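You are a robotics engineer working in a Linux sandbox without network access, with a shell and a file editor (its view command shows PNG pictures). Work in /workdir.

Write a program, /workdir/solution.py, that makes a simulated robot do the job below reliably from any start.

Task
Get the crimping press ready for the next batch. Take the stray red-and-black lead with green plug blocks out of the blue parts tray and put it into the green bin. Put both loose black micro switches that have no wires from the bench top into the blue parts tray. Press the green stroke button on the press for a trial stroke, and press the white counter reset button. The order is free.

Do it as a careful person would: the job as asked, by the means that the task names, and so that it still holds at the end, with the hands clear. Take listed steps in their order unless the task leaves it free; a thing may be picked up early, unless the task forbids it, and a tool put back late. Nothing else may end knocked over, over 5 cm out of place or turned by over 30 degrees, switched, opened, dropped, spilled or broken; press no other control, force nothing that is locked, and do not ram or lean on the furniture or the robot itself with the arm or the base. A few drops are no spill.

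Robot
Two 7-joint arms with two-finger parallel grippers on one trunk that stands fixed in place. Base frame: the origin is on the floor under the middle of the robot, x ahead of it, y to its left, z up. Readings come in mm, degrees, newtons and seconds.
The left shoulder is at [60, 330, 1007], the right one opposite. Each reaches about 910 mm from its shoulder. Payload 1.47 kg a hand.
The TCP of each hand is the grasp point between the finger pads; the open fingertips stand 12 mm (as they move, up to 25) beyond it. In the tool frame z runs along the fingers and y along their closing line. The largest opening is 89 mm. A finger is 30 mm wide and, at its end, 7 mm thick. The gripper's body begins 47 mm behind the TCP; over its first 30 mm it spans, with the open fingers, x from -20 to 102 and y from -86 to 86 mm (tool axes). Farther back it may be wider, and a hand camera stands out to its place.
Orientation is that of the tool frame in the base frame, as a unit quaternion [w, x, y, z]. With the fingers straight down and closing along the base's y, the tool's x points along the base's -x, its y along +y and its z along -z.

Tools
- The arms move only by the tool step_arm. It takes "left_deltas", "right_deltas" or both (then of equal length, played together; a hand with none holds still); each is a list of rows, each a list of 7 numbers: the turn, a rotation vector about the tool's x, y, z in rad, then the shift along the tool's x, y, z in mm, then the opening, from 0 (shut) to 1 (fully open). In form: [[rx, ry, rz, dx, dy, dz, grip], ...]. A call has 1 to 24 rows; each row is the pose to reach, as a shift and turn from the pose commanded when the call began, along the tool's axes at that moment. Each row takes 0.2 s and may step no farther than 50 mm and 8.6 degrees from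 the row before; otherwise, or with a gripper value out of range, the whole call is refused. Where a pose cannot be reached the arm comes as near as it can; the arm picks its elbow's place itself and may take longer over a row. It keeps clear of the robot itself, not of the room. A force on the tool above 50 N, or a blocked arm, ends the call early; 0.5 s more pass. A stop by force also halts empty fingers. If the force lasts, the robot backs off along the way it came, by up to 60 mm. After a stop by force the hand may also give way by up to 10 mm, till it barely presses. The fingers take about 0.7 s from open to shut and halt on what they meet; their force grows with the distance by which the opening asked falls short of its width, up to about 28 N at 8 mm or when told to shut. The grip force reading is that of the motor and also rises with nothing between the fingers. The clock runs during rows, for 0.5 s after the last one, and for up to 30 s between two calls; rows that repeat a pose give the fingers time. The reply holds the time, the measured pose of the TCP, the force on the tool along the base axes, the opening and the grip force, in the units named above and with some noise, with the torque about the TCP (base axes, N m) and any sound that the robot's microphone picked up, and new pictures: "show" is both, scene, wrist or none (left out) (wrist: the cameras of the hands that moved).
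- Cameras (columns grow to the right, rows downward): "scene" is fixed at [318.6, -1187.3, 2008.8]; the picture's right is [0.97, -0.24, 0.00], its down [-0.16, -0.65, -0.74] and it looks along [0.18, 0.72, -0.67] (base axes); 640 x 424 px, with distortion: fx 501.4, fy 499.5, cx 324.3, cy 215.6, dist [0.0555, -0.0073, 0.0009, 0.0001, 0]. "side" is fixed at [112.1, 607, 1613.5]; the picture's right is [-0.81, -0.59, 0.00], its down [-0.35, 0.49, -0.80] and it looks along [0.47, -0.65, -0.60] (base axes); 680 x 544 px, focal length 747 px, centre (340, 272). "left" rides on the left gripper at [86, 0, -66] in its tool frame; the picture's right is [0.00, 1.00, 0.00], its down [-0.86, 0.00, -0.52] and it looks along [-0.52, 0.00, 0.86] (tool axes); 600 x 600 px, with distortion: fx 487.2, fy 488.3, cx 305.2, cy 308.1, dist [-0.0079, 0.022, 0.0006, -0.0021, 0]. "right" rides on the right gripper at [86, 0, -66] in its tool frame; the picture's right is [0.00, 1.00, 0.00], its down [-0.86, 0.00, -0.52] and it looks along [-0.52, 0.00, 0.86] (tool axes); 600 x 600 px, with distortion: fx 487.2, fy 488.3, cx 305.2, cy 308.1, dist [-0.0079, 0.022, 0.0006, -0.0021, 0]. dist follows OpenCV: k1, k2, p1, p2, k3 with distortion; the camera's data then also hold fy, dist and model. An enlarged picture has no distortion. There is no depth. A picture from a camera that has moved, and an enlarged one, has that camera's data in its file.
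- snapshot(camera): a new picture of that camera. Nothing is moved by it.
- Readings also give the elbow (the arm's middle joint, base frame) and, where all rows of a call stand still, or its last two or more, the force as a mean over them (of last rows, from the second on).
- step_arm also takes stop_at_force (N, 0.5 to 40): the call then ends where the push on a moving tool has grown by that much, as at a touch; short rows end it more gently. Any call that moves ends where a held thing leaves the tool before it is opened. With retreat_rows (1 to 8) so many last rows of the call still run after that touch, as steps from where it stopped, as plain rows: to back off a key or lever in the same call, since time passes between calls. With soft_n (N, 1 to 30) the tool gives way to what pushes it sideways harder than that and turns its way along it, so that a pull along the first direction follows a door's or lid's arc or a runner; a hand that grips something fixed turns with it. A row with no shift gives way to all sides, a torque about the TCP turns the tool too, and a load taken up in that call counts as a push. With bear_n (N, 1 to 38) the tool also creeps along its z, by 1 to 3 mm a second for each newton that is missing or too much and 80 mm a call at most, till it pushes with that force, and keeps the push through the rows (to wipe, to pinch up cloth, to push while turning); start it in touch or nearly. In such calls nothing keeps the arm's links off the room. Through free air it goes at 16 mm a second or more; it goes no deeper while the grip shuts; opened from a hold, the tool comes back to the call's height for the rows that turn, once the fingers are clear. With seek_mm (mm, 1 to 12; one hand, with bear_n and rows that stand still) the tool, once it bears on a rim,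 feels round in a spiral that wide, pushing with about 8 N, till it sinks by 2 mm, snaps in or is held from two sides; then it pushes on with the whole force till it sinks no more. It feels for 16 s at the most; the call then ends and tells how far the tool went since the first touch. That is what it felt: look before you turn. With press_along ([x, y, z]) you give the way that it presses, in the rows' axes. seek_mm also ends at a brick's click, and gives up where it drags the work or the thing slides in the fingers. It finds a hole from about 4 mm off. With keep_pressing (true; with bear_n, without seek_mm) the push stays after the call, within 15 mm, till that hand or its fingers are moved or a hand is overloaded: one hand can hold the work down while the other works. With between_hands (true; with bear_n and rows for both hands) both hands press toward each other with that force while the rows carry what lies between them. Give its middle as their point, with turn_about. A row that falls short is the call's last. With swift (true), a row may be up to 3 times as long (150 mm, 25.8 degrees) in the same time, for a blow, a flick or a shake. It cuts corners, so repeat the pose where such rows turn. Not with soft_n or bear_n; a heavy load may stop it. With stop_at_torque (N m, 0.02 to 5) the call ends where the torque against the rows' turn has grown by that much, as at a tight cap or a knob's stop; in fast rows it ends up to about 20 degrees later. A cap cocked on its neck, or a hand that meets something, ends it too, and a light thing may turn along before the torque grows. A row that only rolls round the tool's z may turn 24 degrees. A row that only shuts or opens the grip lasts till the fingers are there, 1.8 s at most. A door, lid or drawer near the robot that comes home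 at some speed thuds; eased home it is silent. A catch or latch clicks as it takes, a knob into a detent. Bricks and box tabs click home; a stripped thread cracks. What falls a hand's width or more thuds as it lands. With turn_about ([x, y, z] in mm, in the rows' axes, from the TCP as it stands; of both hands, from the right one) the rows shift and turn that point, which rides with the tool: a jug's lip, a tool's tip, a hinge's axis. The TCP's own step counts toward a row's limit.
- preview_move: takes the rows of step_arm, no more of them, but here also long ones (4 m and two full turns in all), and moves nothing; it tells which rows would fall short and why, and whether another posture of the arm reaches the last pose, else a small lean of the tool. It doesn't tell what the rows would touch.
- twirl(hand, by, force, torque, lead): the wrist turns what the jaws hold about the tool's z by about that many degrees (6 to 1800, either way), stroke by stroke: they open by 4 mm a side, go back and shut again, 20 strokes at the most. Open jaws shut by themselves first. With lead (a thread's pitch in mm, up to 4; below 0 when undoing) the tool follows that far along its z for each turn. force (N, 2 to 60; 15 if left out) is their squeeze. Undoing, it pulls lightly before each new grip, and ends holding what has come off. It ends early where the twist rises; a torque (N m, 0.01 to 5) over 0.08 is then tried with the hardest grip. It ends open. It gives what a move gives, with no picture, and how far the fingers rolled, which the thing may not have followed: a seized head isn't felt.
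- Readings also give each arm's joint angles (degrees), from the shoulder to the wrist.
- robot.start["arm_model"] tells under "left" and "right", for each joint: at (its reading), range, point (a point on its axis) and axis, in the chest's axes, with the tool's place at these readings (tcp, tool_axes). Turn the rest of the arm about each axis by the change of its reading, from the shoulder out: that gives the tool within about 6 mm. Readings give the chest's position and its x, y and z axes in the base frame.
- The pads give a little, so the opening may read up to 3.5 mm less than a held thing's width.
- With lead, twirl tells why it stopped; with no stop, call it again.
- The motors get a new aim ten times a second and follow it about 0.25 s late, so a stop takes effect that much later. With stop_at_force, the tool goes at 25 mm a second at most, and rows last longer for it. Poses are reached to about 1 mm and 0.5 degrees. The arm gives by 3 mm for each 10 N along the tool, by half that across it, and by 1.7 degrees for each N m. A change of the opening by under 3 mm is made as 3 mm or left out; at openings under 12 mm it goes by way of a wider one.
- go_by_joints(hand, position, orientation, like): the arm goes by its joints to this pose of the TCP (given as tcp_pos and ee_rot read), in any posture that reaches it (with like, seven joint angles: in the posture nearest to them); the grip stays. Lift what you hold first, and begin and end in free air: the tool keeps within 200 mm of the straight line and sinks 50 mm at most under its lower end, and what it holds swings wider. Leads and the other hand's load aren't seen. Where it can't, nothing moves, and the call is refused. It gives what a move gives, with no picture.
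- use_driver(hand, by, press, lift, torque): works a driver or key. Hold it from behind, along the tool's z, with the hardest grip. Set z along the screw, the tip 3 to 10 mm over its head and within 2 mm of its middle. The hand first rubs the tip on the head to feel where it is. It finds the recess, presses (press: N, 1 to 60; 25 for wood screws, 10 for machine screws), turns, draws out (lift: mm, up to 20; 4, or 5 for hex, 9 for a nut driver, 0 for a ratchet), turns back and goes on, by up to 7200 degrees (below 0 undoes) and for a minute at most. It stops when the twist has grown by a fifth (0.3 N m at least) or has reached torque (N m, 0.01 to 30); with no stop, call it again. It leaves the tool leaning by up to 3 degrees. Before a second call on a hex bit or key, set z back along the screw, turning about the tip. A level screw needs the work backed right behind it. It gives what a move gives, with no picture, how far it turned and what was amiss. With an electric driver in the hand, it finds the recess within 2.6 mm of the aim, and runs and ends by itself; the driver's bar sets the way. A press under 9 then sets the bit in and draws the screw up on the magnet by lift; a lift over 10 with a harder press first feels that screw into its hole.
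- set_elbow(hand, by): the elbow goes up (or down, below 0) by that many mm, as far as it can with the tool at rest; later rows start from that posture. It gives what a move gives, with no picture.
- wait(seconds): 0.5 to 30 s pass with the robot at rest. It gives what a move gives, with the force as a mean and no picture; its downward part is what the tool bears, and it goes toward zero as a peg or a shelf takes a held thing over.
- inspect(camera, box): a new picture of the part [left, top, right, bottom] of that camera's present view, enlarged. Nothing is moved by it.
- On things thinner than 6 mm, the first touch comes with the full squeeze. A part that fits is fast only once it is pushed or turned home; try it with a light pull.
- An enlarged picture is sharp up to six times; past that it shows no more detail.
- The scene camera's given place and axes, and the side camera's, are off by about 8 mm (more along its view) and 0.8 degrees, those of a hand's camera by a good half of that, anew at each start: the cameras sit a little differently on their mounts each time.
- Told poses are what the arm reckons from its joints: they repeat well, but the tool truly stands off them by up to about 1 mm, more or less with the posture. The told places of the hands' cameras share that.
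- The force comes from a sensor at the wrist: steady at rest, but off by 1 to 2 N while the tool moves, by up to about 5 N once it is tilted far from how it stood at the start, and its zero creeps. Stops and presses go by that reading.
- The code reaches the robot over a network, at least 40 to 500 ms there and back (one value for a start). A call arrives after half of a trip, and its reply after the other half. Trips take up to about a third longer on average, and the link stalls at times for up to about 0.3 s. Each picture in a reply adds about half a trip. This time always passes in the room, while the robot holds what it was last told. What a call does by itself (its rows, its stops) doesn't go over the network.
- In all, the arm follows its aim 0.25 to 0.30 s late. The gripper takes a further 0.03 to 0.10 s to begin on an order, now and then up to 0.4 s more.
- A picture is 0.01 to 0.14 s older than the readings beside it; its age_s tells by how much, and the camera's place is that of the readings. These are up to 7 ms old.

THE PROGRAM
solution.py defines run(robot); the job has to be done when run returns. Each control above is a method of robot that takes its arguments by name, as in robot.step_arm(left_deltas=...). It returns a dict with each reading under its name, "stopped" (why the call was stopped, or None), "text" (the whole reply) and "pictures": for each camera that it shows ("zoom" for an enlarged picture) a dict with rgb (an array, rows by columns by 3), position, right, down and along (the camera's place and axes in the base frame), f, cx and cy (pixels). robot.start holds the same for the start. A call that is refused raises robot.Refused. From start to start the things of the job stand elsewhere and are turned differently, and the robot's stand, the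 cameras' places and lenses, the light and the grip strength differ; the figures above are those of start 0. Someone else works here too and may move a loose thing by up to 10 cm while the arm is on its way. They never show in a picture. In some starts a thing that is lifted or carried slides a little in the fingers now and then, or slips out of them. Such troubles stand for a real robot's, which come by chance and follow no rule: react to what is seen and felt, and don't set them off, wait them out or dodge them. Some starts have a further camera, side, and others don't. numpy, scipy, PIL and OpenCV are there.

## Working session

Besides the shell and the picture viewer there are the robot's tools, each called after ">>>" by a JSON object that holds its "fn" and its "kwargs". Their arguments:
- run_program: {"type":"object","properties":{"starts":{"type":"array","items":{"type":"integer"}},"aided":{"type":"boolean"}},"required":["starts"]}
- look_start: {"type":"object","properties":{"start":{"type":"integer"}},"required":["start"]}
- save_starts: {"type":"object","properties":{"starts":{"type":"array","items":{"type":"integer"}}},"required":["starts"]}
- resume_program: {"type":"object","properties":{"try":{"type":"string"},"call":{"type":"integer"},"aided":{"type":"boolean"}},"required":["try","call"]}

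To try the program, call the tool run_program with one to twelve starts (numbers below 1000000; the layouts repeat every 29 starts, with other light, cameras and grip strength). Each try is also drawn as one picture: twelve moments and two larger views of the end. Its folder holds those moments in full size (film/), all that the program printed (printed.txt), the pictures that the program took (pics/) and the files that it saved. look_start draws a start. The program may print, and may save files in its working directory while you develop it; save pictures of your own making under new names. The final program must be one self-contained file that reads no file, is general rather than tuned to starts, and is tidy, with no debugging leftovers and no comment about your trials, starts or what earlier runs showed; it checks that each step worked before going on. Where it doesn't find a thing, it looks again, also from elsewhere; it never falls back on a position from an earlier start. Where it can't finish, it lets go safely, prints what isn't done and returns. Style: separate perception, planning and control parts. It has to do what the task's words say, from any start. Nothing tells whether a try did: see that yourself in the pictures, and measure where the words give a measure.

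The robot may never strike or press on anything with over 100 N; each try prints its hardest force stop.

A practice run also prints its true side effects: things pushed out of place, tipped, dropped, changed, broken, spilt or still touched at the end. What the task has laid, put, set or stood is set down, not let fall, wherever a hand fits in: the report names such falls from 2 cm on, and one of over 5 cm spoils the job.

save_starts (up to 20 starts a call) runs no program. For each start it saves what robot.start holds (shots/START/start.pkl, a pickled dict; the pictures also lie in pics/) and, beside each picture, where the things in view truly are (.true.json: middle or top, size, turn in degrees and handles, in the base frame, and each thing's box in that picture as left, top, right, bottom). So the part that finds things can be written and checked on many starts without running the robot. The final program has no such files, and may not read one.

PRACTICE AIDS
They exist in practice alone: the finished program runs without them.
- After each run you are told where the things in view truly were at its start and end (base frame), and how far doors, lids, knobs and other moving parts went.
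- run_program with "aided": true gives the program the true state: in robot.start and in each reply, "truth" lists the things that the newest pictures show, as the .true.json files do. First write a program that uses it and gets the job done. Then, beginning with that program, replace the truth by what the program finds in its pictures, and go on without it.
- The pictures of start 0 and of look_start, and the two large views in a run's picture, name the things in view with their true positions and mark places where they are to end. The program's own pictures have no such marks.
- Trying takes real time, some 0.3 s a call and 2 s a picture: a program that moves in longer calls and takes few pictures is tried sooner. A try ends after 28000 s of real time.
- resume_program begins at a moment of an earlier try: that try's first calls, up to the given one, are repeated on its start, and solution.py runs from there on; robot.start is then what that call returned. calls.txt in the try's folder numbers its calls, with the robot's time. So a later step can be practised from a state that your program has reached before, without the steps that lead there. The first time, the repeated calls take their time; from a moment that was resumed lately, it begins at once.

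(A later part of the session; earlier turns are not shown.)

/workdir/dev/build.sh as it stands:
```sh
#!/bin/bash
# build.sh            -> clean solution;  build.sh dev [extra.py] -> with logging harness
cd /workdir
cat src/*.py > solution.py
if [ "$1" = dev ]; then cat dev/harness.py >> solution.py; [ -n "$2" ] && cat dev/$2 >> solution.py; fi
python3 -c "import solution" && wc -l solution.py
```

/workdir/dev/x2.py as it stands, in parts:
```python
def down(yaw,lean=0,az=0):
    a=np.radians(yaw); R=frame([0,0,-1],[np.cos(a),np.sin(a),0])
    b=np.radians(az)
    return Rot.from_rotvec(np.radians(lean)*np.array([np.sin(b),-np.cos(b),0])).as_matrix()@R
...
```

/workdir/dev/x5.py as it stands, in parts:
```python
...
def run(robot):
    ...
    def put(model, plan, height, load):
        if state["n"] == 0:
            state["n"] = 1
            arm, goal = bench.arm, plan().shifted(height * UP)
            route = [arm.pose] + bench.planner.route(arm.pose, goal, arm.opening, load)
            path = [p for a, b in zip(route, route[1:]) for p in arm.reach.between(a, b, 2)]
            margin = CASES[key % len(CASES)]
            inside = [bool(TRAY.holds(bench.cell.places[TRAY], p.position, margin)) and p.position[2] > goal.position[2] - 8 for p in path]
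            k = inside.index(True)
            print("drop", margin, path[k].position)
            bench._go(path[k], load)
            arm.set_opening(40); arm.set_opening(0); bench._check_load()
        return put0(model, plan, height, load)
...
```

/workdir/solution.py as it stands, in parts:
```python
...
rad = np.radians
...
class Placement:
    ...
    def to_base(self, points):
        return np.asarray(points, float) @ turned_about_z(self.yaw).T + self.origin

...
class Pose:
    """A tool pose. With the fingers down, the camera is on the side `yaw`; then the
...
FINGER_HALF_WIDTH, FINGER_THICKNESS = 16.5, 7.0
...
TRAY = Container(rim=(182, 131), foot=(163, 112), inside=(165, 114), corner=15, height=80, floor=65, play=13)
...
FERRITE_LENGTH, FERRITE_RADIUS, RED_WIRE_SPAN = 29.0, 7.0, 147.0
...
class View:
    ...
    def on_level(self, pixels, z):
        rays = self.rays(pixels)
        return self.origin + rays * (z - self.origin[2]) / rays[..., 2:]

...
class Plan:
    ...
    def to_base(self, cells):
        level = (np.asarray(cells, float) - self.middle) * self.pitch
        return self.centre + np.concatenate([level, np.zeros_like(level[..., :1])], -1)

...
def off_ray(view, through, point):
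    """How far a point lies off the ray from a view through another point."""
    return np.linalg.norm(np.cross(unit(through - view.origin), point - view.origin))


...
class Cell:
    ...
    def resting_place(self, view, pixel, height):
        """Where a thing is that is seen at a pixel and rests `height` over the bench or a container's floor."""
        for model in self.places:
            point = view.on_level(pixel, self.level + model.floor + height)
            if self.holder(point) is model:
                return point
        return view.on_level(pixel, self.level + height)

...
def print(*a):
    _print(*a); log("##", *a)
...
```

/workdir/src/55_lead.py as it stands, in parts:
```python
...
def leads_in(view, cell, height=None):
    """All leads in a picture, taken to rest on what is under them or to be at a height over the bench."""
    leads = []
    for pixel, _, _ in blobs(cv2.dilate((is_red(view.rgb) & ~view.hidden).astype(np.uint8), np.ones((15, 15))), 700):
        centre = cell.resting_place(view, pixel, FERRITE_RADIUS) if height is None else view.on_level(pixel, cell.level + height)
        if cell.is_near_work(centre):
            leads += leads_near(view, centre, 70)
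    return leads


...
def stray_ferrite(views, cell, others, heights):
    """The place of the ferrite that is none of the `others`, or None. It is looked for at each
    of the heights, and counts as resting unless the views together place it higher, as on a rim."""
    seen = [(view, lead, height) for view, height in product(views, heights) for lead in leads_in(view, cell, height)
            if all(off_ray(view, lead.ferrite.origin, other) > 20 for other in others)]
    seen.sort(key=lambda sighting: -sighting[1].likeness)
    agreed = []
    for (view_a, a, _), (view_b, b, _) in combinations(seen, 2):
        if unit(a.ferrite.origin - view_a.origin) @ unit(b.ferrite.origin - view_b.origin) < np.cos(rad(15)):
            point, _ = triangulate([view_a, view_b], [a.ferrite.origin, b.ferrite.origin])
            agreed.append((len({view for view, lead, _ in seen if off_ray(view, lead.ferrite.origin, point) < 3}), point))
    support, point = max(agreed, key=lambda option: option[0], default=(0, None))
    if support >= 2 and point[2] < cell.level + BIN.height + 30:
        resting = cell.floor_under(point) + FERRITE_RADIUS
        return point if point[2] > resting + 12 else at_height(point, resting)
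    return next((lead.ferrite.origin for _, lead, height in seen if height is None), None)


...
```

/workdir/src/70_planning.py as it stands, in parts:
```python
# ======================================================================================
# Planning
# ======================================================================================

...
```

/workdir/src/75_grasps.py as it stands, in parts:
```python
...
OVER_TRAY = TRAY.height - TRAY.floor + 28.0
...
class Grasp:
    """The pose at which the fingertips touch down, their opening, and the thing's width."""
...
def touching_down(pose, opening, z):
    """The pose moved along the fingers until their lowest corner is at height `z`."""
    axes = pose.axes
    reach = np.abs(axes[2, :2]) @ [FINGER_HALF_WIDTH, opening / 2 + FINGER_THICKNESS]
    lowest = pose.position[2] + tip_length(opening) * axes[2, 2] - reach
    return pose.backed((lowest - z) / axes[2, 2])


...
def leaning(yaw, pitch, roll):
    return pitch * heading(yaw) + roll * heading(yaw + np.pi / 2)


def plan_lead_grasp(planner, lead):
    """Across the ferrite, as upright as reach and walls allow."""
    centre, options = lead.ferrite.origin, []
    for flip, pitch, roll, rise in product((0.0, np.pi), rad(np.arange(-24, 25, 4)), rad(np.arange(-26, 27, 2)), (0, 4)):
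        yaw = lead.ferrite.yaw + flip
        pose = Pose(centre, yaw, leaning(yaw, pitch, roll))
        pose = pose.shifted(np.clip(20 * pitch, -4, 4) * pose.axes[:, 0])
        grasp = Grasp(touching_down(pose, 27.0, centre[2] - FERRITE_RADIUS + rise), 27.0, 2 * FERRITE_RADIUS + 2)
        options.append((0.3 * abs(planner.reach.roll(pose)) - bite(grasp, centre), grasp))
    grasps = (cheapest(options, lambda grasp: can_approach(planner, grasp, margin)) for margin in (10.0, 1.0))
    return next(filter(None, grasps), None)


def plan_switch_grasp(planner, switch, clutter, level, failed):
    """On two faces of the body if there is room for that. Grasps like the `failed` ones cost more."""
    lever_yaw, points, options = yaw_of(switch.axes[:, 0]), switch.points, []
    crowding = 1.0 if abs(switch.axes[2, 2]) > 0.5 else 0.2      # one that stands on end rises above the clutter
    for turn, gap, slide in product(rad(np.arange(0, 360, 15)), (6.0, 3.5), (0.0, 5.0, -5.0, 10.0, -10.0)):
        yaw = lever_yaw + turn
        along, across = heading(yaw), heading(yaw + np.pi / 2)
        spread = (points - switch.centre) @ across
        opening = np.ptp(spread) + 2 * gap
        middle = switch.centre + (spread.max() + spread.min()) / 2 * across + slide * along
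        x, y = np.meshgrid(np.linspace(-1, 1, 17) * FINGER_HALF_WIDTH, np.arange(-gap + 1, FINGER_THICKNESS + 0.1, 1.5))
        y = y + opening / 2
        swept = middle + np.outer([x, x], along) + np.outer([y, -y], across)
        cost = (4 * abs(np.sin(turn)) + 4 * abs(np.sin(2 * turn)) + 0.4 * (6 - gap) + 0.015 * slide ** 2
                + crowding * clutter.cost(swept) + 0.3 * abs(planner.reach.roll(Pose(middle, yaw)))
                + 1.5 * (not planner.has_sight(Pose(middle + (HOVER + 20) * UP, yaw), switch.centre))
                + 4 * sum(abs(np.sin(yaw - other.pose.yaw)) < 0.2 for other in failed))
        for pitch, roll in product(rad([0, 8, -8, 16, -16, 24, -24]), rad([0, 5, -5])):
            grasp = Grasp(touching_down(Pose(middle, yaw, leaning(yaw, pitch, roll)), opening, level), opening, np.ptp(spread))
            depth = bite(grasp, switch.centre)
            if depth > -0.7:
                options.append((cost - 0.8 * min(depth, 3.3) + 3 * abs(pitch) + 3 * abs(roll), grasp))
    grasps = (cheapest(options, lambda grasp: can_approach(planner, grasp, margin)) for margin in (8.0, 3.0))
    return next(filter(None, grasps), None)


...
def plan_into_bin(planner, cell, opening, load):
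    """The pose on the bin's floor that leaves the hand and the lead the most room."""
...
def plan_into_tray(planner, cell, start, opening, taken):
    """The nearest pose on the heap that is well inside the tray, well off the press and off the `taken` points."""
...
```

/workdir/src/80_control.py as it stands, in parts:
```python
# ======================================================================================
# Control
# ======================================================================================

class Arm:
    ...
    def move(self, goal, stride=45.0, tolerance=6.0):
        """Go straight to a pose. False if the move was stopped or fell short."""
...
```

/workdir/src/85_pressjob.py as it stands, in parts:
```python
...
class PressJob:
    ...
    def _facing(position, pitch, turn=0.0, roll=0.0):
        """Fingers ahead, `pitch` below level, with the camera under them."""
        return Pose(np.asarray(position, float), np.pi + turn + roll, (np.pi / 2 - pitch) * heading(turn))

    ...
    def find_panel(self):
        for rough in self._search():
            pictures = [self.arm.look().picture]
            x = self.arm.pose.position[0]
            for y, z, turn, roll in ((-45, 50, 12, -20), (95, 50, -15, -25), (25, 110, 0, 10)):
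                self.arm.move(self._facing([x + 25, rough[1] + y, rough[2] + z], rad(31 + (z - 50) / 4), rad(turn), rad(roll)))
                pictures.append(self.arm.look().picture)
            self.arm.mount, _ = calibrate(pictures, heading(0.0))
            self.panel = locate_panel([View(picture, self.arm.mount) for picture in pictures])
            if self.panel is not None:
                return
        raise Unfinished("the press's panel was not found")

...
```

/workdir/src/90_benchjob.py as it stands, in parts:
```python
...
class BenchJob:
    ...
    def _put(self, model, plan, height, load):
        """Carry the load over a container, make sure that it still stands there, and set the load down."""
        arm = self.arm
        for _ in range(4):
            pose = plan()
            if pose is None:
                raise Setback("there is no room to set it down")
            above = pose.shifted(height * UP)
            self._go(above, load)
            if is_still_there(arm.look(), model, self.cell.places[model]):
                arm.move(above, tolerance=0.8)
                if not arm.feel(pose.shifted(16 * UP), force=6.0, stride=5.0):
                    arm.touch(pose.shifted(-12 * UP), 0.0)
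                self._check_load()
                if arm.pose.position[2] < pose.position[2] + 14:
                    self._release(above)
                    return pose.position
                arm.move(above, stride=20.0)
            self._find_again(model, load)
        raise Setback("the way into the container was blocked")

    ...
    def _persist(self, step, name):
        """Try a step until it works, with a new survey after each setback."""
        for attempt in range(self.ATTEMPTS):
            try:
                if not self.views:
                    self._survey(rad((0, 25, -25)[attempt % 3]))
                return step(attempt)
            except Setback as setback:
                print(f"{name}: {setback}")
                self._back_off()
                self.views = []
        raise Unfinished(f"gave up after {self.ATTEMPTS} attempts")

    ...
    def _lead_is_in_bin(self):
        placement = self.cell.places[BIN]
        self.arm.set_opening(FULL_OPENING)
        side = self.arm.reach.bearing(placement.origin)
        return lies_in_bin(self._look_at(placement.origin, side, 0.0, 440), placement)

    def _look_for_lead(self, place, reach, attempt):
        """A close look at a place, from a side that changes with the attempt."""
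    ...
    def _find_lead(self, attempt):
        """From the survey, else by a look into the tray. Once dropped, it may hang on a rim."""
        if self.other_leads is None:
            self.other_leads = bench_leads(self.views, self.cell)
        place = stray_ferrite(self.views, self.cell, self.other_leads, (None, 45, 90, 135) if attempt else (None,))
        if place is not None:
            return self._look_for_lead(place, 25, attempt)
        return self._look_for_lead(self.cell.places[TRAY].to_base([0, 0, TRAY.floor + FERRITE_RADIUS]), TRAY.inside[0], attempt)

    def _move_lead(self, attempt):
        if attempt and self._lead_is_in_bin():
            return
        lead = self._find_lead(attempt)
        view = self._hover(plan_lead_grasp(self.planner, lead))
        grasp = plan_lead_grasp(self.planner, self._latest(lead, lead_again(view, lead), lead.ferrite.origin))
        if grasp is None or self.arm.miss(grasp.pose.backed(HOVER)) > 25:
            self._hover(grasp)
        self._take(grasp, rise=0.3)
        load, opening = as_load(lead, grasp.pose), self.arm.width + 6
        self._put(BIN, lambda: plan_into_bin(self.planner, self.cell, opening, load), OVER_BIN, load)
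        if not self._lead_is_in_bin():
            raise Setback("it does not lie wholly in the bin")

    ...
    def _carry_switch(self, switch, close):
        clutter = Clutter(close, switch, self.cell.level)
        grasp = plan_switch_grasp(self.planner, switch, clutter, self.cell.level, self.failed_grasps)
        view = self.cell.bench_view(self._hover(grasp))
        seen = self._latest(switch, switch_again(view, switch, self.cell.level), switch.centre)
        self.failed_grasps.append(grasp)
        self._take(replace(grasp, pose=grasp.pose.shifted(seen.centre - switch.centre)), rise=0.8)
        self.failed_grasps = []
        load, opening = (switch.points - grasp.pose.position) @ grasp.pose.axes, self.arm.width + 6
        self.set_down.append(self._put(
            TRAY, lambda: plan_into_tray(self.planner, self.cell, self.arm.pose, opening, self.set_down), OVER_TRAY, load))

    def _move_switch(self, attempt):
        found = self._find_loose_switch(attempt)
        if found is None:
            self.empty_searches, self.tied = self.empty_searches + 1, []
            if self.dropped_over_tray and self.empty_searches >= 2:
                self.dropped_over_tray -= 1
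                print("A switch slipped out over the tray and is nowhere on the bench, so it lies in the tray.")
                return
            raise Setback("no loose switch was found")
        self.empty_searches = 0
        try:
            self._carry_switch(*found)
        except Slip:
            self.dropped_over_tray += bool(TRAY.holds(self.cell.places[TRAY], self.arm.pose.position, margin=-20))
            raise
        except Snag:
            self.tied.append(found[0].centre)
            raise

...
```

View /workdir/view/a.png

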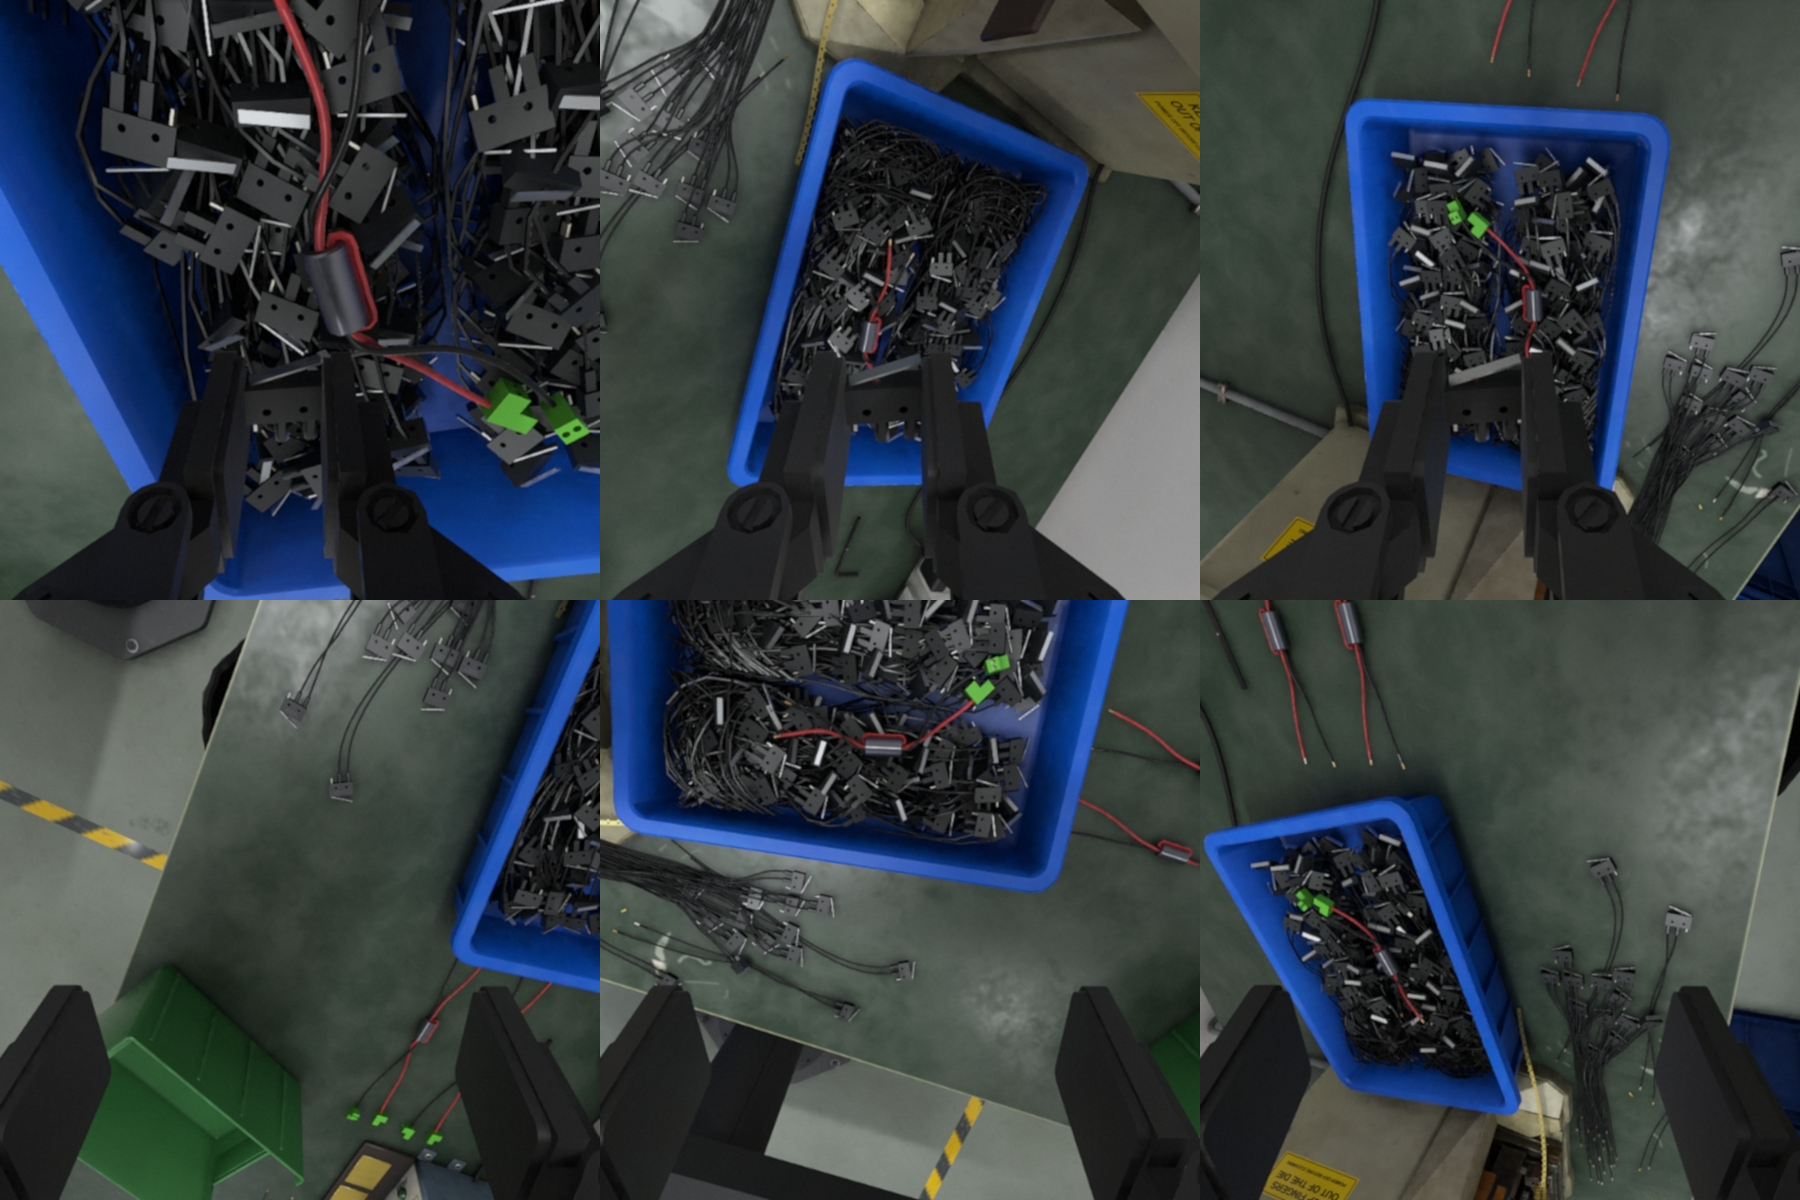

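```bash
cd /workdir && python3 - <<'E'
def sub(f, *pairs):
    s = open('src/' + f).read()
    for a, b in pairs:
        assert s.count(a) == 1, (f, a, s.count(a))
        s = s.replace(a, b)
    open('src/' + f, 'w').write(s)
BAR = "# " + "=" * 86
def head(t): return f"{BAR}\n# {t}\n{BAR}\n\n"
def prepend(f, t):
    s = open('src/' + f).read().lstrip('\n'); open('src/' + f, 'w').write(head(t) + s)
sub('70_planning.py', ("# Planning\n", "# Planning: routes and viewpoints\n"))
sub('80_control.py', ("# Control\n", "# Control: an arm\n"))
prepend('75_grasps.py', "Planning: grasps and set-downs")
prepend('85_pressjob.py', "Control: the press's buttons")
prepend('90_benchjob.py', "Control: the lead and the switches")
prepend('99_run.py', "The whole job")
sub('90_benchjob.py',
 ('''        """Carry the load over a container, make sure that it still stands there, and set the load down."""
        arm = self.arm
        for _ in range(4):
            pose = plan()
''', '''        """Carry the load over a container, make sure that it still stands there, and set the load down.
        `plan` gives the pose for that, and is told where the way down has been blocked."""
        arm, blocked = self.arm, []
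        for _ in range(4):
            pose = plan(blocked)
'''),
 ('''                    return pose.position
                arm.move(above, stride=20.0)
''', '''                    return pose.position
                blocked.append(pose.position)
                arm.move(above, stride=20.0)
'''),
 ("lambda: plan_into_bin(", "lambda _: plan_into_bin("),
 ('''        self.set_down.append(self._put(
            TRAY, lambda: plan_into_tray(self.planner, self.cell, self.arm.pose, opening, self.set_down), OVER_TRAY, load))
''', '''
        def plan(blocked):
            return plan_into_tray(self.planner, self.cell, self.arm.pose, opening, self.set_down + blocked)

        self.set_down.append(self._put(TRAY, plan, OVER_TRAY, load))
'''),
 ('''        """Try a step until it works, with a new survey after each setback."""
''', '''        """Try a step until it works, with a new survey after each setback, refused call or failed fit."""
'''),
 ("            except Setback as setback:\n                print(f\"{name}", "            except (Setback, self.arm.robot.Refused, ValueError, IndexError, cv2.error) as setback:\n                print(f\"{name}"),
 ('''print("A switch slipped out over the tray and is nowhere on the bench, so it lies in the tray.")''',
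  '''print("A switch slipped out over the tray and was not found on the bench: it is taken to be in.")'''),
 ('''        if attempt and self._lead_is_in_bin():
            return
''', '''        if attempt and self._lead_is_in_bin():
            print("The lead has come to lie in the bin.")
            return
'''),
 ('''        place = stray_ferrite(self.views, self.cell, self.other_leads, (None, 45, 90, 135) if attempt else (None,))
        if place is not None:
            return self._look_for_lead(place, 25, attempt)
        return self._look_for_lead(self.cell.places[TRAY].to_base([0, 0, TRAY.floor + FERRITE_RADIUS]), TRAY.inside[0], attempt)
''', '''        place = stray_ferrite(self.views, self.cell, self.other_leads, (None, 45, 90, 135) if attempt else (None,))
        if place is not None:
            return self._look_for_lead(place, 25, attempt)
        heap = self.cell.places[TRAY].to_base([0.0, 0.0, TRAY.floor + FERRITE_RADIUS])
        return self._look_for_lead(heap, TRAY.inside[0], attempt)
'''))
sub('55_lead.py',
 ('''        centre = cell.resting_place(view, pixel, FERRITE_RADIUS) if height is None else view.on_level(pixel, cell.level + height)
''', '''        centre = (cell.resting_place(view, pixel, FERRITE_RADIUS) if height is None
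                  else view.on_level(pixel, cell.level + height))
'''),
 ('''            agreed.append((len({view for view, lead, _ in seen if off_ray(view, lead.ferrite.origin, point) < 3}), point))
''', '''            witnesses = {view for view, lead, _ in seen if off_ray(view, lead.ferrite.origin, point) < 3}
            agreed.append((len(witnesses), point))
'''))
sub('75_grasps.py',
 ('''    for flip, pitch, roll, rise in product((0.0, np.pi), rad(np.arange(-24, 25, 4)), rad(np.arange(-26, 27, 2)), (0, 4)):
''', '''    pitches, rolls = rad(np.arange(-24, 25, 4)), rad(np.arange(-26, 27, 2))
    for flip, pitch, roll, rise in product((0.0, np.pi), pitches, rolls, (0, 4)):
'''),
 ('''        x, y = np.meshgrid(np.linspace(-1, 1, 17) * FINGER_HALF_WIDTH, np.arange(-gap + 1, FINGER_THICKNESS + 0.1, 1.5))
        y = y + opening / 2
''', '''        x, y = np.meshgrid(np.linspace(-1, 1, 17) * FINGER_HALF_WIDTH,
                           opening / 2 + np.arange(1 - gap, FINGER_THICKNESS + 0.1, 1.5))
'''),
 ('''            grasp = Grasp(touching_down(Pose(middle, yaw, leaning(yaw, pitch, roll)), opening, level), opening, np.ptp(spread))
''', '''            pose = touching_down(Pose(middle, yaw, leaning(yaw, pitch, roll)), opening, level)
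            grasp = Grasp(pose, opening, np.ptp(spread))
'''))
sub('85_pressjob.py',
 ('''                self.arm.move(self._facing([x + 25, rough[1] + y, rough[2] + z], rad(31 + (z - 50) / 4), rad(turn), rad(roll)))
''', '''                position = [x + 25, rough[1] + y, rough[2] + z]
                self.arm.move(self._facing(position, rad(31 + (z - 50) / 4), rad(turn), rad(roll)))
'''))
import glob
fs = sorted(glob.glob('src/*.py'))
for f in fs:
    s = open(f).read().strip('\n')
    open(f, 'w').write(s + ('\n' if f == fs[-1] else '\n\n\n'))
E
sed -i 's/plan().shifted/plan([]).shifted/' dev/x4.py dev/x5.py
dev/build.sh; awk 'length>120{print FILENAME": "FNR": "length}' src/*.py; python3 -m pyflakes solution.py 2>&1 | head; python3 - <<'E'
import ast,re,collections
src=open('/workdir/solution.py').read(); t=ast.parse(src)
names=set()
for n in ast.walk(t):
    if isinstance(n,(ast.FunctionDef,ast.ClassDef)): names.add(n.name)
for n in t.body:
    if isinstance(n,ast.Assign):
        for x in ast.walk(n.targets[0]):
            if isinstance(x,ast.Name): names.add(x.id)
    if isinstance(n,(ast.Import,ast.ImportFrom)):
        for a in n.names: names.add(a.asname or a.name)
for n in ast.walk(t):
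    if isinstance(n,ast.Attribute) and isinstance(n.ctx,ast.Store): names.add(n.attr)
print([n for n in names if len(re.findall(r'\b'+n+r'\b',src))<2])
E
```

```text
1733 solution.py
python3.13: No module named pyflakes
['run']
```

```bash
cd /workdir && mkdir -p backup/012 && cp src/*.py backup/012/ && dev/build.sh dev
```

```text
1792 solution.py
```

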